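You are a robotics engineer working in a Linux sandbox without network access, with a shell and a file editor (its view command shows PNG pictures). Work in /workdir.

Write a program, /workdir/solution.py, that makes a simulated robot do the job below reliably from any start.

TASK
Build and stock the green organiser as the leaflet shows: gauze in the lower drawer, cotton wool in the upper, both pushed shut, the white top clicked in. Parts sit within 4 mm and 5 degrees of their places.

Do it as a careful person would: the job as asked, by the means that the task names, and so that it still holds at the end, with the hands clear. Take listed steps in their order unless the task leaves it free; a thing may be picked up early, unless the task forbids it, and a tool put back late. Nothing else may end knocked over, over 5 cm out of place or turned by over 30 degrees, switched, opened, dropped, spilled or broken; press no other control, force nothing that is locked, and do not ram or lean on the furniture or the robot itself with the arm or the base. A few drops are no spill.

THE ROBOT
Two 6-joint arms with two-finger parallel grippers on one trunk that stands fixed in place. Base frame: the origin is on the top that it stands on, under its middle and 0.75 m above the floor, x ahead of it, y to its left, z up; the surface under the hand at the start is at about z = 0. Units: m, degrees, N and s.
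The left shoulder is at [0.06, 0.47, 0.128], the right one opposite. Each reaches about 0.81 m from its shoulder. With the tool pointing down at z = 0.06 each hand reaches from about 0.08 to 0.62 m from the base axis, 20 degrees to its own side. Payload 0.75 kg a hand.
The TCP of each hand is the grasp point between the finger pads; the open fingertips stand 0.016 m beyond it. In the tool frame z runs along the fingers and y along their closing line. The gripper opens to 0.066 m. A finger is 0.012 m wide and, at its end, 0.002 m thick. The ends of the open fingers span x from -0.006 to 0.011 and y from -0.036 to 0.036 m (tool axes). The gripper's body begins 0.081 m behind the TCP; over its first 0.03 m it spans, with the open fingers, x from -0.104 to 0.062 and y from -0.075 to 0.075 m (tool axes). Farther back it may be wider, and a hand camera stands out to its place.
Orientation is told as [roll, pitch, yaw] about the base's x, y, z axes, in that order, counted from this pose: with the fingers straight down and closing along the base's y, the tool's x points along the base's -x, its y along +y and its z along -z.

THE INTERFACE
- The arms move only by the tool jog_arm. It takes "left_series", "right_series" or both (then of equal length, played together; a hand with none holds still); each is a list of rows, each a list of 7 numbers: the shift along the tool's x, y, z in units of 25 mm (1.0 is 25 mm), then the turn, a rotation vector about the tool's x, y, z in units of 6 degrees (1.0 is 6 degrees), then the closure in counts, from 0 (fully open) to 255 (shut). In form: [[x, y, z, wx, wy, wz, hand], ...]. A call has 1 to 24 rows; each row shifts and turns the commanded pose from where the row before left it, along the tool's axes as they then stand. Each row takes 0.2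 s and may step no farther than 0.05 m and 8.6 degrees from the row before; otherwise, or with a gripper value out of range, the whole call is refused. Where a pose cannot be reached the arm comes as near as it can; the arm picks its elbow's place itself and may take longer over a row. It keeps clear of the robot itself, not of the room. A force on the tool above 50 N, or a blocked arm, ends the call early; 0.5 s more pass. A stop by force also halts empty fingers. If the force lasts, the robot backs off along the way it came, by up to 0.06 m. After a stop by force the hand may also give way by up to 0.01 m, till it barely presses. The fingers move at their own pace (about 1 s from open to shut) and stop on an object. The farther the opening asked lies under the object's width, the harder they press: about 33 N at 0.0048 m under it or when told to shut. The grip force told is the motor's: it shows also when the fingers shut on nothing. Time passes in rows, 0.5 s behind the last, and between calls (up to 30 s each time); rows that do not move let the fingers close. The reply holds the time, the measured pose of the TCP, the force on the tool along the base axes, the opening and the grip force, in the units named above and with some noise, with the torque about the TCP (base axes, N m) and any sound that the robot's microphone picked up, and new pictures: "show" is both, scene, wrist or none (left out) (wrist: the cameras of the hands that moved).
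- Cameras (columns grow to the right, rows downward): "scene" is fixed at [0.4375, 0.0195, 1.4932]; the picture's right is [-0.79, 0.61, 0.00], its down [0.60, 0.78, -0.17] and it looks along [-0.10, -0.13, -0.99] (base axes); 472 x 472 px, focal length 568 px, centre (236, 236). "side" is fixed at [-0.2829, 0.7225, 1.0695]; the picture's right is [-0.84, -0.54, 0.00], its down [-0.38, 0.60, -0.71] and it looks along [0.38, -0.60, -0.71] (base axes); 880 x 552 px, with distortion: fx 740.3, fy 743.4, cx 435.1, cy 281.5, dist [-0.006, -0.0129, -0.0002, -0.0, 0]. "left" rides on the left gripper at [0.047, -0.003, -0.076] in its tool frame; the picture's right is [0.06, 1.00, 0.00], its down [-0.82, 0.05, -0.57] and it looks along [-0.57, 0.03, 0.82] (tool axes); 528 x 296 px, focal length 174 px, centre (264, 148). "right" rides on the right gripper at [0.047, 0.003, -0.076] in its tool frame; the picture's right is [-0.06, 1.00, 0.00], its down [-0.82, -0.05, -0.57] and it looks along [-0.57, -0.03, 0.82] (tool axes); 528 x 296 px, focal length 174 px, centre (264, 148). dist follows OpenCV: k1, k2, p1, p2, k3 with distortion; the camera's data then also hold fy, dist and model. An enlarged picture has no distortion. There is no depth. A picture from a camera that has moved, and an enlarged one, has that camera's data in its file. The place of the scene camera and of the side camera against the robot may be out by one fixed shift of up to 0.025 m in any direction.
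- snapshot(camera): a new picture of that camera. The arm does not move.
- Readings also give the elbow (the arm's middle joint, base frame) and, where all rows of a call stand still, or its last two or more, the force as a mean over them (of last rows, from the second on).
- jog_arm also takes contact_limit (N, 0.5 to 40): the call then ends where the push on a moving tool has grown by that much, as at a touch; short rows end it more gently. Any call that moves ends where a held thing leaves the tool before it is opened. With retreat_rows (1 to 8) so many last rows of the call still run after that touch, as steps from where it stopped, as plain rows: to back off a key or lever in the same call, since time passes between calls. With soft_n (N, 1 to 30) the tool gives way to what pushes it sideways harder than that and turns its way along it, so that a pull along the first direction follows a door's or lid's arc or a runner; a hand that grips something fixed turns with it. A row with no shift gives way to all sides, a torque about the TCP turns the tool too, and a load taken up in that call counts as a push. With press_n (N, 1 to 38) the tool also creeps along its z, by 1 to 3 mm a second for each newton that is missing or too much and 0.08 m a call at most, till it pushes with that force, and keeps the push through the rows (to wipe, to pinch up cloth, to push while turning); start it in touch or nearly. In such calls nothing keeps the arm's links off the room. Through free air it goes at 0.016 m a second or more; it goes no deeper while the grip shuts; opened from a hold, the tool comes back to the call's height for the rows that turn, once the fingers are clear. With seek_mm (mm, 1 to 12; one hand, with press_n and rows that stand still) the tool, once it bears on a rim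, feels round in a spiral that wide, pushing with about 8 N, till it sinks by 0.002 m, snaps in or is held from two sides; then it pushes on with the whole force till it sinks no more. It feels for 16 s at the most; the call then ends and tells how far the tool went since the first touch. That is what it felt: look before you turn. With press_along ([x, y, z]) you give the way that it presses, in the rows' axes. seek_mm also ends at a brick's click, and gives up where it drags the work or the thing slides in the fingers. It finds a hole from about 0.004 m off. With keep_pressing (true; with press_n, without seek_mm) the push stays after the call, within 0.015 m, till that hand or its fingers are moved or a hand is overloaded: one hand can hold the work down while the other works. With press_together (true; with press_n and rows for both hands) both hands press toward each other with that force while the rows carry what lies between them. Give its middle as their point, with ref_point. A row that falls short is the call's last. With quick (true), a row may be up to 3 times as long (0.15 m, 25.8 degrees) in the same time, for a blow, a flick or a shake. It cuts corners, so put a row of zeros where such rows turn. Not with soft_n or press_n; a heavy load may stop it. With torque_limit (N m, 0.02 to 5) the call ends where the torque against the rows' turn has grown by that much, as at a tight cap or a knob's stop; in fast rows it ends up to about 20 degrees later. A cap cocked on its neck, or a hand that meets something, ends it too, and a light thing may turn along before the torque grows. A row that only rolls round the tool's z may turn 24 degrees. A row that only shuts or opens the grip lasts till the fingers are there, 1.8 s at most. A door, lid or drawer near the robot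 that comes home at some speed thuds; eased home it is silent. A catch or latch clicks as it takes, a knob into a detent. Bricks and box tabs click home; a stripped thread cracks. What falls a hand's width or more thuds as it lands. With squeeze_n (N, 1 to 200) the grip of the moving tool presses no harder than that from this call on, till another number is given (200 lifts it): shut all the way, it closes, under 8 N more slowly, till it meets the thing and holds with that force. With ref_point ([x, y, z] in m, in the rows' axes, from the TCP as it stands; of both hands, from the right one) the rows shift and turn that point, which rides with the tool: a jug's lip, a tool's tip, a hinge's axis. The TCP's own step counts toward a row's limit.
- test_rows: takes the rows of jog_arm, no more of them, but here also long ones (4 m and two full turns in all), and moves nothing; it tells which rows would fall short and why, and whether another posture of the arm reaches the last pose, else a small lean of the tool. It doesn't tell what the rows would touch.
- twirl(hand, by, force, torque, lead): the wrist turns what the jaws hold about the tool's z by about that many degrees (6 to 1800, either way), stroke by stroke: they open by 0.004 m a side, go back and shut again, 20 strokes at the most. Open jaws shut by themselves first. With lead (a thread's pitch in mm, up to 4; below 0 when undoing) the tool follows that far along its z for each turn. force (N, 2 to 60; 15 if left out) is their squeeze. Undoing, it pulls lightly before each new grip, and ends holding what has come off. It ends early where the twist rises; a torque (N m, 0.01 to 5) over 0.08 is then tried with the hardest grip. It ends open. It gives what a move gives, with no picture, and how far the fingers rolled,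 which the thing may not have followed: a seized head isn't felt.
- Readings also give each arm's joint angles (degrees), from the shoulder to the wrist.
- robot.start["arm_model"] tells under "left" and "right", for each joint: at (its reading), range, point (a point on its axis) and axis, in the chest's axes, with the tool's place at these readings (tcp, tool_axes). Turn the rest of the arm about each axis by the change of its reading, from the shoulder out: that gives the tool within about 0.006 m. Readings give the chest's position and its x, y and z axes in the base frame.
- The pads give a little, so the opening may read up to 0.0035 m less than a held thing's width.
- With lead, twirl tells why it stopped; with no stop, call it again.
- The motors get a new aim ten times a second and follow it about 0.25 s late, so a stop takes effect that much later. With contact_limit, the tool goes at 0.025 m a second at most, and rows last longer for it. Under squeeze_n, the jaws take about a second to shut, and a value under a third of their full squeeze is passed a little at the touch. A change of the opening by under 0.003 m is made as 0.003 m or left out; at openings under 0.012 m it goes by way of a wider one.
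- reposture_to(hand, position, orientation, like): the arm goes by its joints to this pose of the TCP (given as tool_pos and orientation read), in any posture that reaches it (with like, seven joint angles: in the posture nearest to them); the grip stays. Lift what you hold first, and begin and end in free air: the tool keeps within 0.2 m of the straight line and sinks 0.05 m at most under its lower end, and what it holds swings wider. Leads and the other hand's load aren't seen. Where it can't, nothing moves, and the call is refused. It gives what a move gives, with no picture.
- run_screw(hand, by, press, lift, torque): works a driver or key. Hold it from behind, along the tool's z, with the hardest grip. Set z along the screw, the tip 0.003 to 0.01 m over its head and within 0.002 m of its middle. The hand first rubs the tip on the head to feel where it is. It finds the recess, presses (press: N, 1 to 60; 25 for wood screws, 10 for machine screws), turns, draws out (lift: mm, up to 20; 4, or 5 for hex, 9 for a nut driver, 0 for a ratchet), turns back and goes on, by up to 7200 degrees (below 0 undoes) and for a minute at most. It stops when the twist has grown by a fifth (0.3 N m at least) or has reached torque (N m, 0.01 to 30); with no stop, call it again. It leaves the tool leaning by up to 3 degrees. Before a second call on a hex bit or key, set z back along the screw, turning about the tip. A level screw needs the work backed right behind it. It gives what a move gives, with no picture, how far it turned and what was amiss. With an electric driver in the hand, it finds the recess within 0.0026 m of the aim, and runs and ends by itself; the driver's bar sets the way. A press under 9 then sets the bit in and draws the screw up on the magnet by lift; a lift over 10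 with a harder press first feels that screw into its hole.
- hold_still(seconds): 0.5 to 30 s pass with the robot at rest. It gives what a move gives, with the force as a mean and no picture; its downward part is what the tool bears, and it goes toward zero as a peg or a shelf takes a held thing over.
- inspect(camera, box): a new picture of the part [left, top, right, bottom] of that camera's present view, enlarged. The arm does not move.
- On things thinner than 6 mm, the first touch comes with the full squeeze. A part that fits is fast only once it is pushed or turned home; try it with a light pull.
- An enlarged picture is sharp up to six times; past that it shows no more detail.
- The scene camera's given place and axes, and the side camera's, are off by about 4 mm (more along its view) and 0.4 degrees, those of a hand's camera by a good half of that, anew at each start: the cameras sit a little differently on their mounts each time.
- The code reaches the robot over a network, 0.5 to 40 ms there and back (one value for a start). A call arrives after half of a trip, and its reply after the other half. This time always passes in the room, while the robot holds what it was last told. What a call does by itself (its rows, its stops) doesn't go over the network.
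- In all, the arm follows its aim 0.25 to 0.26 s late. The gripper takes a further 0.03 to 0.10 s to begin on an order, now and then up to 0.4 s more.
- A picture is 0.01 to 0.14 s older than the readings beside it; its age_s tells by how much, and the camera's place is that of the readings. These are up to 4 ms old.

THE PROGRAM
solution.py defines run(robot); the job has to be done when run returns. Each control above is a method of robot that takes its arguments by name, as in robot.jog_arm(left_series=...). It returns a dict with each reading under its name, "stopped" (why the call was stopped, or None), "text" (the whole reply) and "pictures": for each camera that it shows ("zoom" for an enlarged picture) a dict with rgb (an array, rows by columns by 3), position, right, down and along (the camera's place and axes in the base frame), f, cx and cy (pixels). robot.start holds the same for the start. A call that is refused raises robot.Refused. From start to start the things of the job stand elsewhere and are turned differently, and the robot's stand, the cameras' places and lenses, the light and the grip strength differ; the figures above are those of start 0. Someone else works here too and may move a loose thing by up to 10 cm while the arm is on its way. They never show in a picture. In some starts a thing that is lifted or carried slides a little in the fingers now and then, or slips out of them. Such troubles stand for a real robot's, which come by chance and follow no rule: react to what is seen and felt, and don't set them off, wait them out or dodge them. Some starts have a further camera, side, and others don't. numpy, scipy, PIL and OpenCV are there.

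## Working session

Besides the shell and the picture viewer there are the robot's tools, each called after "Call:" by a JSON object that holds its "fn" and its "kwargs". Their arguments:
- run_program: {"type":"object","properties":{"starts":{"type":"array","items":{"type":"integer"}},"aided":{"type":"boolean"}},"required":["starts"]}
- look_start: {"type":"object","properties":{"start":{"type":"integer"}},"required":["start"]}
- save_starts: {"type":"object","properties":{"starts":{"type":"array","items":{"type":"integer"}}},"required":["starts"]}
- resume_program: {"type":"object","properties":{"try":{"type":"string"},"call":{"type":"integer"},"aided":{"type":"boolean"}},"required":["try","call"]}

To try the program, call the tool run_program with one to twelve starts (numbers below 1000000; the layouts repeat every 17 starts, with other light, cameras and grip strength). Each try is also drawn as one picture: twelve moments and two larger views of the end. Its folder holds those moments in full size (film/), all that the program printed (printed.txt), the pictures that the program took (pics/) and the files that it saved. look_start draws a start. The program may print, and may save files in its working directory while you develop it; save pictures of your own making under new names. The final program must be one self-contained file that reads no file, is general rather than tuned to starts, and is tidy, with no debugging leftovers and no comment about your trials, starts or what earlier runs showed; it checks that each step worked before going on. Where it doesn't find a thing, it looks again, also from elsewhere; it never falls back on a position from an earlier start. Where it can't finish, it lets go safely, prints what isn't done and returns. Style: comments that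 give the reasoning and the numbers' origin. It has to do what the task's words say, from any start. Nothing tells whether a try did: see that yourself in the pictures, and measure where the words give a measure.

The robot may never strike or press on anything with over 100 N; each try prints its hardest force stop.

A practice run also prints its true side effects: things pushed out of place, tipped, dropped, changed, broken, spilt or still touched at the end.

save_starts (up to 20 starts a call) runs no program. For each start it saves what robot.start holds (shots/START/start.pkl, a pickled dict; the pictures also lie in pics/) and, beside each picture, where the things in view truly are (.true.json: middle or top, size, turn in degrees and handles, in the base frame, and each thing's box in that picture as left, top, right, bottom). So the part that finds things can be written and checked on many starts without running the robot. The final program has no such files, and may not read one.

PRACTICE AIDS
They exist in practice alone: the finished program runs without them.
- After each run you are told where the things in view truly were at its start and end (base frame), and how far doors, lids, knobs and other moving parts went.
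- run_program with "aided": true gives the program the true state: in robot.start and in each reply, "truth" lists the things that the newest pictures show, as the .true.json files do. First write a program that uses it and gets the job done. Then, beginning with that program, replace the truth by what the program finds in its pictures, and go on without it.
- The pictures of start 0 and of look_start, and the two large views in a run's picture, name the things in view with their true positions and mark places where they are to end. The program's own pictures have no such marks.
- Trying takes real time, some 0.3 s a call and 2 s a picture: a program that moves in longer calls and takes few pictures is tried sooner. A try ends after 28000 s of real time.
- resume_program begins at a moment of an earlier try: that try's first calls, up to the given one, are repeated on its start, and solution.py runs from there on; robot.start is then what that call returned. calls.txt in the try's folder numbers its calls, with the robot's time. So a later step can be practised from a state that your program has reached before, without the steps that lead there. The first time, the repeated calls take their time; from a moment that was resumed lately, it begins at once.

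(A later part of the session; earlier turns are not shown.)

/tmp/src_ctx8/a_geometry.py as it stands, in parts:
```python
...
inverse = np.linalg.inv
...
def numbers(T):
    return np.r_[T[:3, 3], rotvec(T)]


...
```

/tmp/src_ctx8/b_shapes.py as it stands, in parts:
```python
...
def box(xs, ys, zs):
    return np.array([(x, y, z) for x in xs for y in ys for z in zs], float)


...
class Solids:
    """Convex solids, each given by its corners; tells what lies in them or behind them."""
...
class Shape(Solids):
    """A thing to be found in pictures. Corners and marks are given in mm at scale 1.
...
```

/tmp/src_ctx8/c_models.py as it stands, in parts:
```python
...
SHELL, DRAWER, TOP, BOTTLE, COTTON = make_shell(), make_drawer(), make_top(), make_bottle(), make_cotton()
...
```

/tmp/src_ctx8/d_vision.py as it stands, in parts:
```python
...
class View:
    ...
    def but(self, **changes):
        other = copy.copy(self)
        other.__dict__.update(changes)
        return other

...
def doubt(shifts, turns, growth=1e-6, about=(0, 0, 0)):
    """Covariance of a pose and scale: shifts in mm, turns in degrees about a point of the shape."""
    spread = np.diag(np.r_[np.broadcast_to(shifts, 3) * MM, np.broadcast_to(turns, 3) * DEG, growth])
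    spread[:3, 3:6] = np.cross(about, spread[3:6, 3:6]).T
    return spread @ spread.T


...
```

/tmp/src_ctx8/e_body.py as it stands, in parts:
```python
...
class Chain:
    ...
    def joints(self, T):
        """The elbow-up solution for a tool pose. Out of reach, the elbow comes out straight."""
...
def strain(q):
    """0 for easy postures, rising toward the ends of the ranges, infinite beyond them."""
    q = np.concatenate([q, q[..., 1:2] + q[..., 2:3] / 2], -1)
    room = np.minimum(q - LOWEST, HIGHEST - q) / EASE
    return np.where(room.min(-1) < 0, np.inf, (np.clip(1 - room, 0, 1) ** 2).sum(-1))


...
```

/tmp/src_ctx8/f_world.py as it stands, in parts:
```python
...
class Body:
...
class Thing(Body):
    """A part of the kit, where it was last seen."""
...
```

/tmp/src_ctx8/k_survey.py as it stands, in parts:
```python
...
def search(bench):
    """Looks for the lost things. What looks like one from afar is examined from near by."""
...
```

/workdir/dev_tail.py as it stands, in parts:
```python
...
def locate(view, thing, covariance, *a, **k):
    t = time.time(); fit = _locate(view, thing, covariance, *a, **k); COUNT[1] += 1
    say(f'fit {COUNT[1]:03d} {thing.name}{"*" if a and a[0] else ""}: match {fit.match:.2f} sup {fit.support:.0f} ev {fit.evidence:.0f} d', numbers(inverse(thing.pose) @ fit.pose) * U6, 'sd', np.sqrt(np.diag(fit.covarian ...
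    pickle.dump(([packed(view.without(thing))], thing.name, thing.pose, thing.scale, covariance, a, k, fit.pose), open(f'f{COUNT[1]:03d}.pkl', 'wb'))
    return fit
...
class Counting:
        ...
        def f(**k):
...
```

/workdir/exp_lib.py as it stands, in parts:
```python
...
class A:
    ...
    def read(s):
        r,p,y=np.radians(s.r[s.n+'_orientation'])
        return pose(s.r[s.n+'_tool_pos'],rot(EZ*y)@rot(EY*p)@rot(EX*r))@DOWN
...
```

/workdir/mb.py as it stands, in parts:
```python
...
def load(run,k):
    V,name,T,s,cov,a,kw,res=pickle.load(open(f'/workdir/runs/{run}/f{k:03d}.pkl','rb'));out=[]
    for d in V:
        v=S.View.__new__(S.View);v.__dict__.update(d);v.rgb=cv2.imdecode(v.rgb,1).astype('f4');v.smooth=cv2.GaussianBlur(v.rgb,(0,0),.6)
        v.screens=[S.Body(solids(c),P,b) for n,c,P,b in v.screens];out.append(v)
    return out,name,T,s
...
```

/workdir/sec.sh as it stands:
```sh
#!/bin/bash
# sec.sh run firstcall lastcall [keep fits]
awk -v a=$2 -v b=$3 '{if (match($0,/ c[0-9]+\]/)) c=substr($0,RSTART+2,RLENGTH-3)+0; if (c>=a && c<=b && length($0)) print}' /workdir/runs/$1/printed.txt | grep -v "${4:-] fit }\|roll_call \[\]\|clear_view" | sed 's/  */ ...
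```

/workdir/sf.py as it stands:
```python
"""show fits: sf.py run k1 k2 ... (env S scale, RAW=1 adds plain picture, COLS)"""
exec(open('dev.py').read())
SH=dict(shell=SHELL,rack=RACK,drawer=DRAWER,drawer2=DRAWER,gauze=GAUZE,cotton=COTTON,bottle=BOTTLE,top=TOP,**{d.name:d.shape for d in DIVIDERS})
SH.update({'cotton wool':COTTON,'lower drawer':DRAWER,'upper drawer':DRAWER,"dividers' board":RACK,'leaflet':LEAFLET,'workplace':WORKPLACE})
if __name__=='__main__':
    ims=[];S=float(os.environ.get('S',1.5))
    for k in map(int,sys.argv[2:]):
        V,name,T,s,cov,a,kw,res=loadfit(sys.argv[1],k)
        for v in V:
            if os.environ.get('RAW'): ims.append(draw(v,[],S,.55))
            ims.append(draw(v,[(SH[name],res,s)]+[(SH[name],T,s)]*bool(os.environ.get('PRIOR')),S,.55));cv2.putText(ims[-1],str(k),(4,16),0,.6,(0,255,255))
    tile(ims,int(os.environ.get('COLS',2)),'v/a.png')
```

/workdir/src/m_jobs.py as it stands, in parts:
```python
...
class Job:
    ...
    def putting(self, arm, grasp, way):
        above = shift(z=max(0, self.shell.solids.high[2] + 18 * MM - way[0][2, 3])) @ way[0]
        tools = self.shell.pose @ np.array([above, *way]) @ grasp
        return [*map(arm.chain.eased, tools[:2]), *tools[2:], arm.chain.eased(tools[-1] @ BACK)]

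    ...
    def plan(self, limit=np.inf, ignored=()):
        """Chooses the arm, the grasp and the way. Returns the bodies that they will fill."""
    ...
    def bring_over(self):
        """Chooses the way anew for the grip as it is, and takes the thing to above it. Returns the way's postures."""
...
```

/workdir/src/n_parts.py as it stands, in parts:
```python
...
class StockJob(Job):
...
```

```bash
cd /workdir && grep -B5 "examine drawer" runs/025_start114/printed.txt | grep drawer | sed 's/  */ /g; s/ sd .*//' | cut -c1-160; cat src/k_survey.py
```

```text
[ 279s c60] fit 030 drawer*: match 0.74 sup 247 ev 145 d [ 7.54 -0.19 4.57 0.02 0.08 0.42]
[ 280s c60] fit 031 drawer*: match 0.70 sup 233 ev 133 d [-7.54 0.14 4.59 -0.12 -0.08 0.41]
[ 280s c60] examine drawer True at [27.98 26.8 1.91] err [-3. 5. -3.] 7.0s
[ 286s c62] fit 032 drawer*: match 0.69 sup 283 ev 158 d [-8.09 -5.72 1.02 -5.11 3.94 -2.24]
[ 287s c62] fit 033 drawer*: match 0.74 sup 299 ev 177 d [ 4.64 6.27 4.68 5.39 0.4 -2.02]
[ 287s c62] examine drawer True at [16.41 14.49 1.91] err [-15. 6. -3.] 4.8s


# --------------------------------------------------------------------------------------
# Finding things
# --------------------------------------------------------------------------------------

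NEARBY = grid((-6 * MM, 6 * MM), (-6 * MM, 6 * MM), 2 * MM)


class Overview:
    """A whole picture, as maps that speak for (above 0) or against an edge or a colour.
    They say nothing where a known body hides the given height."""

    PAD = 300

    def __init__(self, view, height):
        self.view, self.colours = view, colour_maps(view)
        cells = np.dstack(np.meshgrid(*(np.arange(1.5, side, 4) for side in view.size)))
        self.clear = cv2.resize(view.shows(view.at_height(cells, height), 0).astype(np.float32), tuple(view.size))
        edges = (edge_maps(view, 1.6) / 0.4).clip(0, 1)   # so that a pale thing's edges count as much as any
        maps = (np.dstack([edges, *self.colours.values()]) - 0.5) * self.clear[..., None]
        self.maps = np.pad(np.moveaxis(maps, -1, 0).copy(), [(0, 0)] + [(self.PAD, self.PAD)] * 2)
        self.wide = view.but(centre=view.centre + self.PAD, size=view.size + 2 * self.PAD, screens=[])

    def slide(self, thing, T, shifts):
        """The thing's best likeness (-1 to 1) at any of the shifts from a pose, and the pose that has it."""
        def some(index, count):
            return index[::len(index) // count + 1]

        def agreement(pixels, channels):
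            cells = pixels.round().astype(int) @ strides + channels * self.maps[0].size
            return self.maps.take(slides[:, None] + cells, mode="clip").sum(1) / max(len(cells), 1)

        shape, wide = thing.shape, self.wide
        middle, strides = thing.placed(T).centre, (1, wide.size[0])
        slides = (wide.pixels(middle + shifts) - wide.pixels(middle)).round().astype(int) @ strides
        index, pixels, normals = wide.edges(shape, T, thing.scale)
        sharp = some(np.flatnonzero(shape.weight[index] > 0.5), 150)
        colours = [agreement(some(spots, 60), 8 + list(self.colours).index(name)) for name, spots in wide.skin(shape, T, thing.scale)] or [0]
        likeness = agreement(pixels[sharp], direction_of(normals[sharp])) + (np.mean(colours, 0) + np.min(colours, 0)) / 2
        return likeness.max(), pose(shifts[likeness.argmax()]) @ T

    def best(self, thing, poses, shifts):
        return max((self.slide(thing, T, shifts) for T in poses), key=lambda item: item[0])

    def spot(self, thing, table):
        """The likeliest few poses of a thing that rests anywhere on the table, with their likeness."""
        view, shape = self.view, thing.shape
        height = view.camera[2, 3] - table
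        size = round(norm(shape.high - shape.low) * view.f / height)
        hint = np.min([ndimage.maximum_filter(ndimage.uniform_filter(self.colours[name] * self.clear, 5), size // 2)
                       for name in set(shape.colours) & set(self.colours)], axis=0)
        places = grid(*WORK_AREA, 6 * MM) + (table + BOARD * MM / 2) * EZ
        places = places[view.but(screens=[]).shows(places)]
        places = places[sample(hint, view.pixels(places + shape.middle[2] * EZ)) > 0.4]
        patches = places[:, :2] // (height / 5) @ (1, 100)   # within a patch the shape looks much the same
        found = []
        for patch, rest in itertools.product(np.unique(patches), RESTS[shape]):
            anchor = places[patches == patch].mean(0)
            count = math.ceil(np.ptp(apply(rest, shape.corners)[:, :2], axis=0).max() / (9 * MM))   # misses no corner by over 7 mm
            found += [self.slide(thing, level(*anchor, k * math.pi / count) @ scaled(rest, thing.scale), places[patches == patch] - anchor)
                      for k in range(2 * count)]
        chosen = []
        for _, T in sorted(found, key=lambda item: -item[0]):
            if len(chosen) < 10 and all(np.abs(thing.placed(T).corners - other.corners).max() > 40 * MM for other in chosen):
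                chosen.append(thing.placed(T))
        return sorted((self.best(thing, other.yawed(4, 2), NEARBY) for other in chosen), key=lambda item: -item[0])[:3]


def find_workplace(bench, view, berth):
    """Finds the leaflet, which stands ahead and to the right, and then the mat and the shelf on its two sides."""
    def find(thing, reach, turns):
        around = grid((-reach, reach), (-reach, reach), 5 * MM)
        thing.pose = Overview(view, bench.table).best(thing, thing.yawed(turns, 1), around)[1]
        thing.pose = locate(view, thing, doubt((12, 12, 1), (0.2, 0.2, 2), about=thing.solids.middle), 12, thing.yawed(4, 1)).pose
        view.screens.append(Body(thing.solids, thing.pose))
        return thing

    leaflet = find(Thing("leaflet", LEAFLET, shift(0.55, -0.25, bench.table), 1.0, berth), 0.2, 18)
    bench.furnish(find(Thing("workplace", WORKPLACE, leaflet.pose @ shift(-0.363, -0.183), 1.0), 0.045, 4).pose, leaflet)


def sight_shell(bench):
    """Takes the shell to be where the scene camera sees it, which may be 25 mm out."""
    clear_view(bench)
    bench.things = []
    shell = bench.shell
    for _, T in Overview(bench.look(None), bench.table).spot(shell, bench.table):
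        view = bench.look(None, shell.placed(T).corners, 30 * MM)
        fit = max((locate(view, Thing(shell.name, SHELL, T, scale), doubt((10, 10, 1), (0.3, 0.3, 3), 0.02), 20)
                   for scale in np.arange(0.96, 1.21, 0.03)), key=lambda fit: fit.evidence)
        if fit.match > 0.5:
            shell.resize(fit.pose, fit.scale)
            return bench.things.append(shell)
    raise Setback("the shell is not in sight")


def get_bearings(bench):
    """Finds the shell and the furniture, and by how much the arms and all cameras are out."""
    shell, lens = bench.shell, bench.lenses["scene"]
    find_workplace(bench, bench.look(None), 10 * MM)
    for _ in range(4):
        try:
            sight_shell(bench)
            before = lens.pixels(shell.corners)
            calibrate(bench)
            clear_view(bench)
        except Setback as setback:
            print(setback)
            continue
        seen = shell.placed(locate(bench.look(None, shell.corners, 40 * MM), shell, doubt(15, 0.6), 60, depths=(0.98, 1, 1.02)).pose)
        if np.abs(lens.pixels(seen.corners) - before).max() < 2:   # else it has been moved meanwhile
            lens.camera, bench.shell_origin = pose(shell.centre - seen.centre) @ lens.camera, shell.pose
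            return find_workplace(bench, bench.look(None).but(screens=sum((arm.bodies() for arm in bench.arms), [shell])), 5 * MM)
    raise Setback("the arms and cameras could not be calibrated on the shell")


def clear_view(bench):
    """Swings each arm to where it hides the least of the table from the scene camera."""
    places = grid((0.15, 0.65), (-0.6, 0.45), 30 * MM)
    for arm in bench.arms:
        def cost(q):
            return 0.02 * sweep(q, arm.joints) - bench.lenses["scene"].but(screens=arm.bodies(q)).shows(places).mean()

        arm.travel_to_any(sorted([arm.joints, *arm.stations(500)], key=cost))


def outlooks(bench):
    """Whole pictures of the table: from the scene camera, then from the hands at one place after another."""
    clear_view(bench)
    yield bench.look(None)
    for target in ((0.45, -0.48), (0.45, 0.3), (0.55, -0.1), (0.22, -0.35), (0.2, 0.2), (0.2, -0.05)):
        target = np.array([*target, bench.table])
        arm = bench.free_arm(target)
        postures = sorted(arm.viewpoints(target, (0.3, 0.42), (0, 50)), key=lambda q: -arm.chain.tool(q)[2, 3])
        with suppress(Setback):
            arm.travel_to_any(postures)
            arm.set_opening(FULL_OPENING)
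            yield bench.look(arm)


def search(bench):
    """Looks for the lost things. What looks like one from afar is examined from near by."""
    bench.unseen = [Body(ANYWHERE, pose())]
    for strictness in (1.0, 0.6):
        for view in outlooks(bench):
            for thing in list(bench.lost):
                # Others may lie in the shell or on the rack, but the shell must not be taken for a drawer.
                overview = Overview(view, bench.table + (1 if thing.shape is DRAWER else 14) * MM)
                for likeness, T in overview.spot(thing, bench.table):
                    if likeness > strictness * LIKENESS.get(thing.shape, 0.55) and examine(bench, thing, T):
                        view.screens.append(thing)
                        break
            if not bench.lost:
                return


def roll_call(bench):
    """Sees whether all things are still where they were, and finds those that are not."""
    bench.call("hold_still", seconds=1.0)   # fingers that have lost a thing take that long to shut
    view = bench.look(None)
    for thing in (bench.shell, *bench.loose):
        if thing in bench.things and thing.shape in LIKENESS and not bench.holds(thing):
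            overview = Overview(view.without(thing), thing.centre[2])
            shown = overview.view.shows(apply(thing.pose, thing.shape.skin * thing.scale)).mean()
            if shown > 0.5 and overview.slide(thing, thing.pose, NEARBY)[0] < 0.6 * shown * LIKENESS[thing.shape]:
                thing.haunts = [thing.pose]
                bench.lose(thing)
    try:
        for thing in list(bench.lost):
            any(examine(bench, thing, T) for T in thing.haunts if norm((thing.placed(T).centre - thing.centre)[:2]) < 0.1)
        if bench.lost:
            search(bench)
    finally:
        bench.unseen = []


def unpack(bench, rack):
    """Replaces the rack by its dividers, and notes the boards, which low fingers and drawers must keep off."""
    view = bench.look(None)
    places = grid(*WORK_AREA, 4 * MM) + (bench.table + BOARD * MM / 2) * EZ
    wood = sample(ndimage.minimum_filter(colour_maps(view)["wood"], 3), view.pixels(places)) > 0.8
    places = places[wood & view.shows(places) & (rack.solids.distance(apply(inverse(rack.pose), places)) > 20 * MM)]
    places = places[np.linalg.norm(places - np.median(places, axis=0), axis=1) < 0.25]
    pegs = [box((-d.length / 2, d.length / 2), (-8, 8), (0, 12.5)) + (*d.racked, BOARD) for d in DIVIDERS]
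    bench.boards = [Body(Solids([rack.solids.corner_sets[0], *np.multiply(pegs, MM * rack.scale)]), rack.pose)]
    if len(places) > 100:
        outline = cv2.boxPoints(cv2.minAreaRect(places[:, :2].astype(np.float32)))
        bench.boards.append(Body(Solids([prism(outline, (0, BOARD * MM * rack.scale))]), shift(z=bench.table)))
    dividers = [Thing(d.name, d.shape, rack.pose @ rack.at(*d.racked, BOARD), rack.scale) for d in DIVIDERS]
    bench.things = [thing for thing in bench.things if thing is not rack] + dividers
    return dividers
```

```bash
cd /workdir && S=1.3 python3 sf.py 025_start114 30 31 32 33; for r in $(ls runs | grep '^02[345]'); do grep -B2 "examine drawer True" runs/$r/printed.txt | awk -v r=$r '/fit/{for(i=1;i<NF;i++) if($i=="ev") e=e" "$(i+1)} /examine/{s=s" |"e; e=""} END{print r s}'; done | paste - - | cut -c1-150
```

```text
023_start102 | 175 165 | 238 223	023_start104 | 186 175 | 215 195
023_start109 | 77 133 | 141 169	023_start118 | 181 166 | 143 160
024_start103 | 161 183 | 196 177	024_start107 | 213 196 | 160 175
024_start110 | 191 171 | 153 58	024_start111 | 209 189 | 200 174
024_start117 | 165 156 | 137 110	024_start135 | 127 116 | 179 174
025_start105 | 165 150 | 163 148	025_start106 | 169 153 | 224 207
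025_start108 | 208 191 | 161 150	025_start112 | 173 152 | 188 167
025_start113 | 177 190 | 177 189	025_start114 | 145 133 | 158 177
025_start115 | 178 165 | 153 175	025_start116 | 162 175 | 159 185
025_start121 | 141 133 | 174 160	025_start134 | 133 126 | 116 94
```

View /workdir/v/a.png

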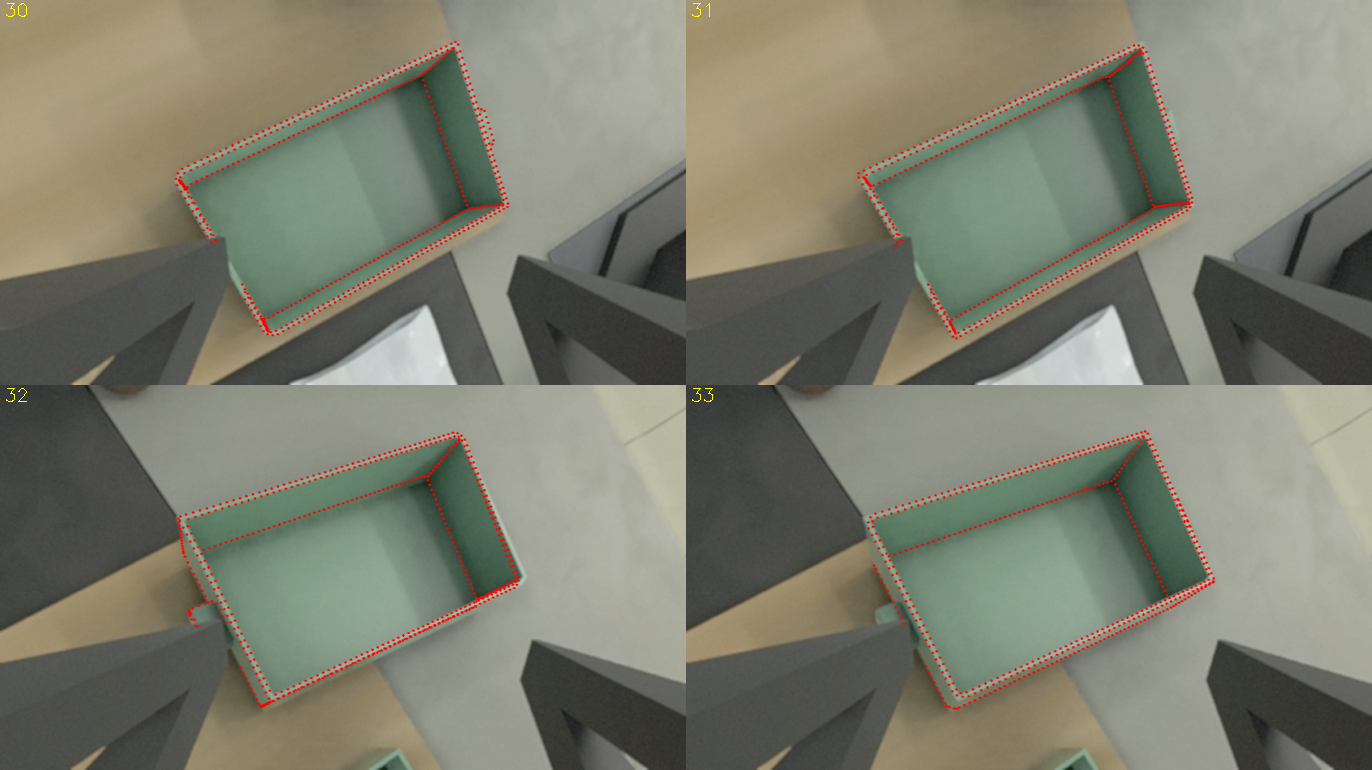

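```bash
cd /workdir && cat src/b_shapes.py | sed -n 95,175p; cat src/f_world.py | sed -n 1,65p; cat > an43.py <<'EOF'
from mb import *
KNOB=S.Shape([S.box((-9.5, 9.5), (-S.DRAWER_Y - 12, -S.DRAWER_Y), (14.7, 26.5))],"knob")
keep=KNOB.points[:,1]<(-S.DRAWER_Y-2)*1e-3
KNOB.weight=KNOB.weight*keep+1e-6
for run in sys.argv[1:]:
    L=open(f'/workdir/runs/{run}/printed.txt').read().split('\n');row=[]
    for i,l in enumerate(L):
        if 'examine drawer True' in l:
            ms=[re.search(r'\] fit (\d+) .* ev (-?\d+)',x).groups() for x in L[i-2:i]]
            k=int(max(ms,key=lambda m:int(m[1]))[0]);V,name,T,s=load(run,k);P=pickle.load(open(f'/workdir/runs/{run}/f{k:03d}.pkl','rb'))[-1]
            out=[];ev=[]
            for H in S.HALF_TURNS:
                t=S.Thing('d',S.DRAWER,P@H,s);f=S.locate(V[0],t,S.doubt(1,.5));ev.append(f.evidence)
                body=S.Body(S.Solids([c*s for j,c in enumerate(S.DRAWER.corner_sets) if j!=3]) if hasattr(S.DRAWER,'corner_sets') else None,P@H)
                kn=S.locate(V[0].but(screens=V[0].screens+[body]),S.Thing('k',KNOB,P@H,s),S.doubt(.7,.1))
                out.append(f'{kn.match:.2f}/{kn.support/max(kn.match,1e-3):2.0f}')
            row.append(f'{ev[0]-ev[1]:4.0f} '+' '.join(out))
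    print(run[4:],' | '.join(row),flush=True)
EOF
./par.sh an43.py $(ls runs | grep '^02[345]') 2>&1 | tail -30
```

```text
class Shape(Solids):
    """A thing to be found in pictures. Corners and marks are given in mm at scale 1.

    paint: a colour's name, or a function that names the colour of each point in mm.
    marks: printed or punched outlines, as rows of point, direction, lighter side and the face's normal.
    rounded: whether its edges show only where they are its outline.
    roughness: by how many mm the real outline strays from the model's.
    """

    def __init__(self, corner_sets, paint, marks=(), spacing=3.0, rounded=False, roughness=0.0):
        super().__init__([np.asarray(corners, float) * MM for corners in corner_sets])
        self.roughness = roughness * MM
        self._sample_edges(spacing * MM)
        marks = np.reshape(marks, (-1, 4, 3))
        self.points = np.vstack([self.points, marks[:, 0] * MM])
        self.along = np.vstack([self.along, unit(marks[:, 1])])
        self.lighter = np.vstack([self.lighter, unit(marks[:, 2])])
        self.faces = np.vstack([self.faces, marks[:, [3, 3]]])
        self.round = np.r_[self.round | rounded, np.zeros(len(marks), bool)]
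        self.weight = np.r_[self.weight, np.ones(len(marks))]
        self._sample_faces(2 * spacing * MM)
        self.colours = np.array([paint(*p) if callable(paint) else paint for p in self.skin / MM])

    def _sample_edges(self, spacing):
        ends, parts, faces, first = [], [], [], 0
        for hull, corners in zip(self.hulls, self.corner_sets):
            for a, b, i, j in creases(hull):
                count = round(norm(corners[i] - corners[j]) / spacing + 0.1)
                parts += list((np.arange(count) + 0.5) / max(count, 1))
                ends += [(first + i, first + j)] * count
                faces += [hull.equations[[a, b], :3]] * count
            first += len(corners)
        ends, parts, faces = np.array(ends), np.array(parts), np.array(faces)
        start, span = self.corners[ends[:, 0]], self.corners[ends[:, 1]] - self.corners[ends[:, 0]]
        points, along = start + span * parts[:, None], unit(span)

        # Where solids touch, an edge may be flush or a hollow corner: probe a circle round it.
        angles = (np.arange(24) + 0.5) * math.pi / 12
        across = np.cross(along, faces[:, 0])
        filled = np.mean([self.distance(points + 0.2 * MM * (math.cos(a) * faces[:, 0] + math.sin(a) * across)) < 0
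                          for a in angles], axis=0)
        bend = np.arccos(np.clip((faces[:, 0] * faces[:, 1]).sum(1), -1, 1))
        outward = unit(faces.sum(1))
        free = self.distance(points + 0.2 * MM * outward) > 0
        ridge = free & (filled < (math.pi - bend) / (2 * math.pi) + 0.06)
        hollow = (filled > 0.62) & (filled < 0.9)
        # Light comes from above, so along a ridge the face that looks up is the lighter one.
        upward = (faces[:, :, 2].max(1) > 0.8) & ridge & (bend > 50 * DEG)
        lighter = -unit(outward * (1, 1, 0)) * upward[:, None]
        faces[hollow] = 0

        keep = ridge | hollow
        self.ends, self.parts = ends[keep], parts[keep]
        self.points, self.along, self.faces = points[keep], along[keep], faces[keep]
        self.lighter, self.round = lighter[keep], (ridge & (bend < 35 * DEG))[keep]
        self.weight = np.where(hollow, 0.25, 1.0)[keep]

    def _sample_faces(self, spacing):
        random = np.random.default_rng(0)
        triangles = np.vstack([c[h.simplices] for h, c in zip(self.hulls, self.corner_sets)])
        normals = np.vstack([h.equations[:, :3] for h in self.hulls])
        areas = np.linalg.norm(np.cross(triangles[:, 1] - triangles[:, 0], triangles[:, 2] - triangles[:, 0]), axis=1) / 2
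        count = int(np.clip(areas.sum() / spacing ** 2, 300, 1500))
        which = np.searchsorted(np.cumsum(areas), (np.arange(count) + 0.5) / count * areas.sum())
        points = np.einsum("nk,nkj->nj", random.dirichlet(np.ones(3), count), triangles[which])
        outside = self.distance(points + 0.2 * MM * normals[which]) > 0
        self.skin, self.skin_normals = points[outside], normals[which][outside]

    def edges_seen(self, eye):
        """Indices of the edge points that show from the eye (in the shape's frame)."""
        rays = unit(eye - self.points)
        facing = np.einsum("nkj,nj->nk", self.faces, rays)
        index = np.flatnonzero((facing.max(1) >= 0) & (~self.round | (facing.min(1) <= 0)))
        lifted = self.points[index] + 0.1 * MM * self.faces[index].sum(1) + 0.3 * MM * rays[index]
        return index[~self.cut(eye, lifted)]

    def skin_seen(self, eye):
        index = np.flatnonzero((unit(eye - self.skin) * self.skin_normals).sum(1) > 0.2)
        return index[~self.cut(eye, self.skin[index] + 0.2 * MM * self.skin_normals[index])]


# --------------------------------------------------------------------------------------
# What stands around the arms
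# --------------------------------------------------------------------------------------

@dataclass(eq=False)
class Body:
    solids: Solids
    pose: np.ndarray
    berth: float = 0.0            # extra room that it gets because its place is in doubt


class Thing(Body):
    """A part of the kit, where it was last seen."""

    def __init__(self, name, shape, T, scale, berth=0.0):
        self.name, self.shape, self.berth = name, shape, berth
        self.haunts = []          # poses at which to look first if it gets lost near them
        self.resize(T, scale)

    def resize(self, T, scale):
        self.solids, self.pose, self.scale = Solids([corners * scale for corners in self.shape.corner_sets]), T, scale

    @property
    def corners(self):
        return apply(self.pose, self.solids.bounds)

    @property
    def centre(self):
        return apply(self.pose, self.solids.middle)

    def placed(self, T):
        other = copy.copy(self)
        other.pose = T
        return other

    def yawed(self, limit, step):
        return swivelled(self.pose, self.centre, EZ, range(-limit, limit + 1, step))

    def at(self, x=0.0, y=0.0, z=0.0):
        """A shift given in the model's mm."""
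        return pose(np.array([x, y, z]) * MM * self.scale)


def meet(a, b, room=4 * MM):
    """Do two bodies come nearer than that?"""
    return a.solids.gaps(b.solids, (inverse(a.pose) @ b.pose)[None], room)[0] < room


# The workplace (mm). Its frame lies on the table under the shelf's near front corner, x along the shelf.
SHELF = box((-6, 492), (-168, 0), (369, 390))
MAT = box((17, 576), (204, 1027), (-0.5, 0))
SAMPLE = [box((415, 575), (425, 677), (0, 45)), box((415, 575), (581, 677), (45, 110))]   # a finished organiser
WORKPLACE = Shape([SHELF, MAT, *SAMPLE], lambda x, y, z: "black" if z < 1 else "any", spacing=8)
FURNITURE = [solids_mm(SHELF, box((30, 492), (-168, -90), (390, 520)), box((50, 492), (-90, -15), (390, 440))),
             solids_mm(*[box((x, 576), (y, 690), (0, z)) for x, y, z in ((407, 415, 52), (407, 572, 118), (460, 415, 118))]),   # the sample
             solids_mm(box((-300, 620), (-200, -168), (0, 700))), solids_mm(box((576, 620), (-200, 1200), (0, 700)))]
FURNITURE += [solids_mm([(x + d, y, z) for d in (-10, 10) for y, z in ((-168, 227), (-150, 227), (-168, 369), (-30, 369))])
              for x in (66, 397)]                                                   # the shelf's brackets
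LEAFLET = Shape([[(x + d, y, z) for y in (-209, 209) for x, z in ((0, 0), (149, 261)) for d in (0, 3)]], "white", spacing=8)
TABLE = solids_mm(box((-600, 1200), (-1200, 1200), (-200, 0)))
CLUTTER = 135 * MM       # no part of the kit is taller, even standing on a board
ANYWHERE = solids_mm(box((180, 800), (-600, 600), (0, 121)), box((0, 180), (-340, 340), (0, 121)))   # where parts may stand
WORK_AREA = (-0.03, 0.68), (-0.65, 0.62)
start102   10 0.30/ 8 0.14/15 |   14 0.61/17 0.23/ 9
start104   11 0.72/16 0.17/ 7 |   21 0.75/10 0.01/16
start109   17 0.00/ 0 0.05/22 |   27 0.00/ 0 0.05/24
start118   14 0.82/16 0.21/ 5 |   18 0.71/13 0.00/ 0
start103   21 0.52/ 5 0.18/22 |   18 0.83/14 0.07/11
start107   17 0.78/ 7 0.01/ 6 |   14 0.72/16 0.04/ 6
start110   19 0.56/11 0.03/12 |   20 0.37/28 0.00/ 0
start111   20 0.87/13 0.00/ 0 |   27 0.00/ 0 0.02/26
start117   17 0.00/ 0 0.06/15 |   28 0.00/ 0 0.05/25
start135   11 0.48/ 6 0.00/ 0 |    4 0.43/10 0.51/ 5
start105   15 0.57/12 0.41/ 6 |   14 0.69/ 7 0.02/12
start106   16 0.62/ 8 0.02/12 |   18 0.68/24 0.90/ 5
start108   16 0.61/12 0.00/ 0 |   11 0.23/ 5 0.04/12
start112   21 0.79/ 7 0.11/ 8 |   20 0.39/ 8 0.93/ 5
start113   13 0.62/16 0.17/ 8 |   11 0.73/16 0.09/10
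start114   13 0.59/ 8 0.00/ 0 |  -12 0.73/ 6 0.53/10
start115   12 0.59/12 0.40/ 5 |   21 0.00/ 0 0.09/23
start116   14 0.34/ 7 0.04/17 |   25 0.00/ 0 0.08/26
start121    8 0.72/ 9 0.01/ 4 |   15 0.71/18 0.13/10
start134    6 0.30/ 5 0.00/ 0 |   22 0.00/ 0 0.20/26
```

```bash
cd /workdir && cat an37.py an38.py an39.py; W=200 ./sec.sh 025_start116 385 610 | head -50; ls runs/025_start116/s*.pkl | tr '\n' ' ' | sed 's/runs.025_start116.//g'
```

```text
"""an37.py run,state : plan view of a saved state"""
import sys;sys.path.insert(0,'/workdir')
from fake import *
import cv2
def load(a):
    r,k=a.split(',');n=int(r.split('start')[1]);S.START=n%17;b=S.Bench(S.Counting(Fake(n%17)));S.load_state(b,f'/workdir/runs/{r}/s{k}.pkl');return b
def plan_view(b,extra=(),box=(-.05,.75,-.6,.55),px=800):
    im=np.full((int((box[1]-box[0])*px),int((box[3]-box[2])*px),3),255,'u1')
    P=lambda p:np.c_[(box[3]-p[:,1])*px,(box[1]-p[:,0])*px].round().astype(np.int32)
    for bodies,c in((b.fixtures[1:],(150,150,150)),(b.boards,(0,140,220)),(b.things,(0,130,0)),(extra,(0,0,255))):
        for o in bodies:
            for cs in o.solids.corner_sets: cv2.polylines(im,[cv2.convexHull(P(S.apply(o.pose,cs)))],True,c,1)
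    return im
if __name__=='__main__':
    b=load(sys.argv[1]);cv2.imwrite('/workdir/v/a.png',plan_view(b))
"""an38.py run,state name: best grasps by clearance"""
from an37 import *
S.say=lambda *a:None
b=load(sys.argv[1]);t=next(t for t in b.things if t.name.startswith(sys.argv[2]));j=S.SetAside(S.HANDLING[t.shape](b,t),[])
for arm in b.arms:
    G=j.grasps();T=np.array([j.taking(arm,g) for c,g in G]);q=arm.chain.joints(T);ok=np.flatnonzero(np.isfinite(arm.strain(q)).all(1))
    if not len(ok): continue
    ob=b.bodies();h=S.Hand(j.opening)
    C=np.array([arm.clearance(q[ok].reshape(-1,6),h,[o],.03).reshape(-1,3) for o in ob])*1e3;C[ob.index(t),:,2]=30
    key=C.min((0,2))
    for i in np.argsort(-key)[:5]:
        print(arm.name,'at',(G[ok[i]][1][:3,3]*1e3).round(),'z',T[ok[i],1,:3,2],'x',T[ok[i],1,:3,0],round(G[ok[i]][0],1),{getattr(o,'name',m):C[m,i].round().tolist() for m,o in enumerate(ob) if C[m,i].min()<8})
"""an39.py run,state name: kinematic run of one job from a saved state"""
from an37 import *
b=load(sys.argv[1]);f=b.robot.robot
for a in b.arms: f.T[a.name]=a.read_tool;a.forget_command()
t=next(t for t in b.things if t.name.startswith(sys.argv[2]));j=S.HANDLING[t.shape](b,t)
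say=S.say;S.say=lambda *a: say(*a) if a[0] in('plan','do') else None
j.do();print(S.numbers(S.inverse(b.shell_origin)@b.shell.pose)*S.U6)
[890s c388] measure [-73.71 -2.18 1.71 -1.98 -0.02 0.16] ERR [-1.59 1.06 -1.28] yaw 0.2 shell [0.384, -0.143, 0.053] -93.0
[890s c388] do DONE DrawerJob lower drawer [0.94 1.11 3.3 ] 110.3s
[895s c390] plan SetAside gauze left cost [8.21] at [-3.33 0. 27.3 ] z [0.21 -0. -0.98] x [-0. 1. -0.] end [-110.3 -175.96 -2.34]
[901s c392] plan SetAside gauze left cost [8.21] at [-3.33 0. 27.3 ] z [0.21 -0. -0.98] x [-0. 1. -0.] end [-90.85 -194.17 -2.09]
[914s c401] STOPPED stopped in row 5 (left hand): the held thing left the tool; the commanded pose is now the measured one
gauze: the left arm was stopped in row 5 (left hand): the held thing left the tool; the commanded pose is now the measured one
[928s c409] examine gauze True at [54.12 9.7 1.58] err [11. -6. -3.]
[929s c409] plan SetAside gauze left cost [13.09] at [-3.28 -2.78 27.06] z [0.2 0.17 -0.96] x [0.04 -0.98 -0.17] end [-72.02 -193.55 -1.91]
[943s c422] take ('width', 0.053, 5.7) 13.8s
[961s c431] do DONE SetAside gauze 66.3s
[969s c431] plan StockJob gauze right cost [3.03] at [0. 0. 24.74] z [0. 0. -1.] x [-0. -1. 0.] end [-74.35 -1.3 66. ]
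[987s c448] take ('width', 0.0507, 7.2) 18.1s
[1011s c455] __init__ [-117.44 -174.85 261.85] 15.5s
[1013s c457] measure [-71.51 -1.42 120.31 0.15 0.34 0.57] ERR [-0.84 0.39 -0.9 ] yaw -0.4 shell [0.384, -0.143, 0.053] -93.0
[1020s c460] measure [-73.21 -1.03 103.22 -0.35 -0.19 -0.12] ERR [-0.74 1. -1.03] yaw -1.1 tilt 1 z [0.11, 0.132] shell [0.384, -0.143, 0.053] -93.0
[1031s c469] measure [-75.2 1.06 4.33 -0.56 -0.54 -0.24] ERR [-0.82 1.37 -1.01] yaw -0.2 shell [0.384, -0.143, 0.053] -93.0
[1031s c469] do DONE StockJob gauze [1.33 2.82 1.13] 141.7s
[1035s c471] plan DrawerJob upper drawer left cost [0.91] at [-43.47 -53.07 33.4 ] z [0. 0. -1.] x [-0. 1. 0.] end [-74.35 -60.7 46. ]
[1048s c482] take ('width', 0.002, 32.8) 13.3s
[1070s c490] __init__ [69.86 10.97 186.44] 12.2s
[1072s c492] measure [-74.47 -163. 111.16 0.76 1.1 -0.17] ERR [-1.15 3.65 1.59] yaw -0.2 tilt 2 z [0.113, 0.161] shell [0.384, -0.143, 0.053] -93.0
[1079s c497] measure [-77.39 -166.4 71.23 1.13 1.06 0.42] ERR [-3.15 -1.03 0.17] yaw -0.6 tilt 2 z [0.072, 0.119] shell [0.384, -0.143, 0.053] -93.0
[1084s c502] measure [-75.93 -151.35 51.85 0.67 0.28 0.2 ] ERR [-2.06 -0.93 0.66] yaw 0.2 tilt 1 z [0.054, 0.097] shell [0.384, -0.143, 0.053] -93.0
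[1091s c507] measure [-75.28 -154.3 50.57 -0.05 0.2 -0.18] ERR [-2.6 -0.86 0.38] yaw -0.2 shell [0.384, -0.143, 0.053] -93.0
[1104s c517] measure [-74.64 -137.64 48.81 0.34 -0.14 0.15] ERR [-2.13 -0.34 0.47] yaw 0.2 tilt 1 z [0.051, 0.094] shell [0.384, -0.143, 0.053] -93.0
[1113s c522] measure [-74.25 -148.54 46.62 -0.37 -0.09 0.93] ERR [-1.39 3.38 0.22] yaw 0.9 shell [0.384, -0.143, 0.053] -93.0
[1122s c528] measure [-75.69 -157.07 50.17 0.92 0.62 -0.26] ERR [-2.06 -1.1 -0.16] yaw -0.3 tilt 1 z [0.051, 0.096] shell [0.384, -0.143, 0.053] -93.0
[1128s c533] measure [-74.89 -153.37 50.27 0.84 0.05 -0.27] ERR [-2.2 -1.18 -0.04] yaw -0.3 tilt 1 z [0.051, 0.096] shell [0.384, -0.143, 0.053] -93.0
[1136s c538] measure [-75.02 -142.18 49.27 0.4 -0.2 -0.01] ERR [-2.67 -3.18 -0.05] yaw -0.0 tilt 1 z [0.051, 0.095] shell [0.386, -0.144, 0.053] -93.0
[1146s c543] measure [-75.68 -155.68 48.22 0.93 0.18 0.1 ] ERR [-2.06 -1.62 -0.23] yaw 0.1 tilt 1 z [0.05, 0.094] shell [0.386, -0.144, 0.053] -93.0
[1157s c553] measure [-75.42 -139.53 48.23 0.1 -0.06 0. ] ERR [-1.99 -1.21 -0.12] yaw 0.0 shell [0.386, -0.144, 0.053] -93.0
[1169s c560] measure [-74.27 -58.37 47.24 -0.29 0.04 0.04] ERR [-1.32 0.93 0.87] yaw 0.0 shell [0.386, -0.144, 0.053] -93.0
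[1182s c566] __init__ [79.31 1.03 219.03]
[1192s c570] measure [-73.79 -58.27 47.12 -0.08 0.01 -0.02] ERR [-0.84 0.96 0.72] yaw -0.0 shell [0.386, -0.144, 0.053] -93.0
[1194s c572] reach_for left cost [0.39] z [0.68 -0.12 -0.72] width 0.0 24.3s
[1206s c578] measure [-73.64 -2.72 47.26 -0.02 -0.08 0.04] ERR [-0.5 -1.17 0.86] yaw 0.0 shell [0.386, -0.144, 0.053] -93.0
[1206s c578] do DONE DrawerJob upper drawer [0.82 1.54 1.43] 174.6s
[1210s c580] plan StockJob cotton wool left cost [5.39] at [-0. -18.61 24.11] z [0. 0.5 -0.87] x [-0. 0.87 0.5 ] end [-74.35 -1.3 72. ]
[1226s c594] take ('width', 0.0382, 2.7) 15.5s
cotton wool: no arm can get there
cotton wool: no arm can get there
cotton wool: no arm can get there
cotton wool: no arm can get there
Stopped, the cotton wool could not be put in its place. Not done: cotton wool, bottle, top.
[1248s c607] end
s072.pkl s084.pkl s121.pkl s132.pkl s172.pkl s182.pkl s220.pkl s232.pkl s269.pkl s282.pkl s322.pkl s335.pkl s370.pkl s390.pkl s392.pkl s409.pkl s422.pkl s431.pkl s448.pkl s471.pkl s482.pkl s560.pkl s580.pkl s594.pkl s596.pkl s598.pkl s600.pkl 
```

```bash
cd /workdir && cat > an44.py <<'EOF'
from an37 import *
os.environ['WHY']='1'
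b=load('025_start116,580');t=next(t for t in b.things if t.name.startswith('cott'));j=S.StockJob(b,t,S.RAIL);j.plan();g=j.grasp;w=j.way;arm=j.arm
q=arm.chain.joints(np.array(j.putting(arm,g,w)));print(np.degrees(q-arm.offsets).round(),arm.strain(q))
b=load('025_start116,594');t=next(t for t in b.things if t.name.startswith('cott'));j=S.StockJob(b,t,S.RAIL);j.arm=arm=b.arms[0]
print(S.numbers(S.inverse(g)@S.inverse(arm.hand.grip))*S.U6)
q=arm.chain.joints(np.array(j.putting(arm,S.inverse(arm.hand.grip),w)));print(np.degrees(q-arm.offsets).round(),arm.strain(q))
try: j.bring_over()
except S.Setback as e: print(e)
EOF
python3 an44.py 2>&1 | cut -c1-220; cat src/e_body.py
```

```text
[   0s c0] rate: left reach per pose [1220 1190 1292] all 1190 of 1820 good 170 best 0.33831551515008224
[   0s c0]    z [ 0.02  0.06 -1.  ] [('cotton wool', [14.0, 9.0]), ('fix1', [14.0, 14.0, 14.0])]
[   1s c0] rate: left reach per pose [488 488 232 280 320 636] all 232 of 2720 good 81 best 5.392901782205695
[   1s c0]    z [ 0.51 -0.07 -0.86] [('shell', [14.0, 14.0, 14.0, 8.0, 2.0, 14.0])]
[   1s c0] rate: right reach per pose [0 0 0] all 0 of 1820 good 0 best inf
[   1s c0] plan StockJob cotton wool left cost [5.39] at [ -0.   -18.61  24.11] z [ 0.    0.5  -0.87] x [-0.    0.87  0.5 ] end [-74.35  -1.3   72.  ] 1.3s
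[[-67.  47.  37.  24.  80. 111.]
 [-67.  47.  37.  24.  80. 111.]
 [-67.  50.  32.  24.  83. 111.]
 [-67.  50.  36.  24.  80. 110.]
 [-67.  49.  40.  24.  77. 108.]
 [-69.  47.  39.  24.  81. 108.]] [0.75 0.75 0.99 0.77 0.58 0.64]
[ 2.06 -0.   -0.29 -0.    0.48 -0.  ]
[[-67.  47.  37.  25.  79. 111.]
 [-67.  47.  37.  25.  79. 111.]
 [-67.  50.  32.  24.  83. 111.]
 [-67.  50.  36.  24.  80. 110.]
 [-67.  49.  40.  25.  77. 108.]
 [-69.  47.  39.  25.  81. 108.]] [0.75 0.75  inf 0.78 0.59 0.64]
[   1s c0] rate: left reach per pose [8 8 0 8 8 8] all 0 of 16 good 0 best inf
no arm can get there


# --------------------------------------------------------------------------------------
# The robot's body. Joints: waist, shoulder, elbow, forearm roll, wrist pitch, wrist spin.
# --------------------------------------------------------------------------------------

def hinge(axis, angles, offset=(0, 0, 0)):
    """Poses shifted by `offset` and then turned about y or z by each of the angles."""
    i, j = {"y": (2, 0), "z": (0, 1)}[axis]
    T = np.tile(pose(offset), (*np.shape(angles), 1, 1))
    T[..., i, i] = T[..., j, j] = np.cos(angles)
    T[..., j, i] = np.sin(angles)
    T[..., i, j] = -T[..., j, i]
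    return T


class Chain:
    """An arm's kinematics, with the lengths taken from the robot's own description.
    Its methods work on single poses and on arrays of them."""

    def __init__(self, model, chest):
        points = np.array(model["point"])
        self.shoulder = points[1] + chest
        upper = points[3] - points[1]
        ahead = np.cross(model["axis"][1], EZ)
        self.upper = norm(upper)
        self.crank = math.atan2(upper @ ahead, upper[2]) - model["at"][1] * DEG   # the upper arm is L-shaped
        self.fore = norm(points[5] - points[3])
        self.hand = norm(model["tcp"] - points[5])

    def frames(self, q):
        """Poses of the upper arm, the forearm and the tool; z runs along each."""
        q = np.moveaxis(np.asarray(q, float), -1, 0)
        upper = hinge("z", q[0], self.shoulder) @ hinge("y", q[1])
        fore = upper @ hinge("y", q[2], self.upper * np.array([math.sin(self.crank), 0, math.cos(self.crank)]))
        tool = fore @ hinge("z", q[3], self.fore * EZ) @ hinge("y", q[4]) @ hinge("z", q[5], self.hand * EZ)
        return upper, fore, tool

    def tool(self, q):
        return self.frames(q)[2]

    def joints(self, T):
        """The elbow-up solution for a tool pose. Out of reach, the elbow comes out straight."""
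        x, y, z = np.moveaxis(T[..., :3, 3] - self.hand * T[..., :3, 2] - self.shoulder, -1, 0)
        out = np.hypot(x, y)
        cosine = (out ** 2 + z ** 2 - self.upper ** 2 - self.fore ** 2) / (2 * self.upper * self.fore)
        bend = np.arccos(np.clip(cosine, -1, 1))
        lean = np.arctan2(out, z) - np.arctan2(self.fore * np.sin(bend), self.upper + self.fore * np.cos(bend))
        waist = np.arctan2(y, x)
        rest = np.swapaxes(hinge("z", waist) @ hinge("y", lean + bend), -1, -2) @ T
        return np.stack([waist, lean - self.crank, bend + self.crank, np.arctan2(rest[..., 1, 2], rest[..., 0, 2]),
                         np.arccos(np.clip(rest[..., 2, 2], -1, 1)), np.arctan2(rest[..., 2, 1], -rest[..., 2, 0])], -1)

    def eased(self, T):
        """The pose, leaned about the TCP by up to 8 degrees if that is needed to keep the elbow bent."""
        wrist = T[:3, 3] - self.hand * T[:3, 2] - self.shoulder
        excess = norm(wrist) - 0.975 * (self.upper + self.fore)
        if excess < 0:
            return T
        axis = np.cross(T[:3, 2], unit(wrist))
        return pose(T[:3, 3], rot(unit(axis) * min(excess / self.hand / norm(axis), 8 * DEG)) @ T[:3, :3])


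# The links as solids (mm, in the frames that Chain.frames gives), measured from enlarged pictures.
# The bulge at the elbow was measured by touch; it takes more room than pictures show.
UPPER_ARM = solids_mm(box((-20, 20), (-52, 52), (-20, 60)), box((-10, 10), (-20, 20), (60, 300)), box((28, 72), (-48, 48), (280, 320)),
                      np.vstack([ring(r, side * y, 12) for r, y in ((39, 43), (29, 65), (9, 76)) for side in (-1, 1)])[:, [0, 2, 1]] + (28, 0, 300))
FOREARM = solids_mm(box((-18, 18), (-55, 55), (-15, 50)), box((-12, 12), (-22, 22), (50, 200)),
                    np.vstack([ring(47, 200, 8), ring(47, 255, 8)]), np.vstack([ring(35, 255, 8), ring(35, 320, 8)]))
OUTRIGGER = solids_mm(box((-118, -62), (-27, 27), (-145, -95)), box((-62, -42), (-27, 27), (-140, -118)))
PALM = solids_mm(box((-38, 20), (-76, 76), (-108, -78)), box((20, 62), (-14, 14), (-104, -72)),
                 box((-42, 20), (-25, 25), (-135, -108)), box((-30, 30), (-25, 25), (-215, -135)))
PEDESTAL = solids_mm(np.vstack([ring(105, -140, 8), ring(105, -50, 8)]), np.vstack([ring(65, -50, 8), ring(65, 25, 8)]))
MAST = solids_mm(np.vstack([ring(58, -10, 12), ring(58, 60, 12), ring(45, 125, 12) - (8, 0, 0)]),
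                 np.vstack([ring(35, 125, 8) - (14, 0, 0), ring(35, 580, 8) - (170, 0, 0)]))
TIP = 16 * MM            # the fingertips stand this far beyond the TCP


@lru_cache(maxsize=None)
def fingers(opening_mm):
    blade = np.vstack([box((-6, 6), (0, 2.4), (TIP / MM,)), box((-22, 22), (0, 24), (-40,))])
    root = np.array([(x, y, z) for x, z in ((22, -40), (33, -56), (33, -62), (25, -85), (-38, -85), (-22, -40)) for y in (0, 24)])
    return solids_mm(*[(part + (0, opening_mm / 2, 0)) * (1, side, 1) for part in (blade, root) for side in (-1, 1)])


# Postures that are used, in degrees: a little inside the joints' ranges, and away from where a small step of
# the tool takes a large one of the joints. That is the straight elbow, the straight wrist and the wrist
# above the shoulder, which is told by a seventh number: the shoulder's angle plus half the elbow's.
LOWEST, HIGHEST = np.array([[-170, -95, 32, -168, 14, -168, 14], [170, 67, 165, 168, 123, 168, 180]]) * DEG
EASE = np.array([20, 12, 35, 40, 30, 25, 10]) * DEG


def strain(q):
    """0 for easy postures, rising toward the ends of the ranges, infinite beyond them."""
    q = np.concatenate([q, q[..., 1:2] + q[..., 2:3] / 2], -1)
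    room = np.minimum(q - LOWEST, HIGHEST - q) / EASE
    return np.where(room.min(-1) < 0, np.inf, (np.clip(1 - room, 0, 1) ** 2).sum(-1))


def sweep(a, b):
    """About how far the parts of the arm travel between two postures (m)."""
    return np.linalg.norm((np.asarray(a) - b) * (0.55, 0.55, 0.4, 0.22, 0.22, 0.12), axis=-1)
```

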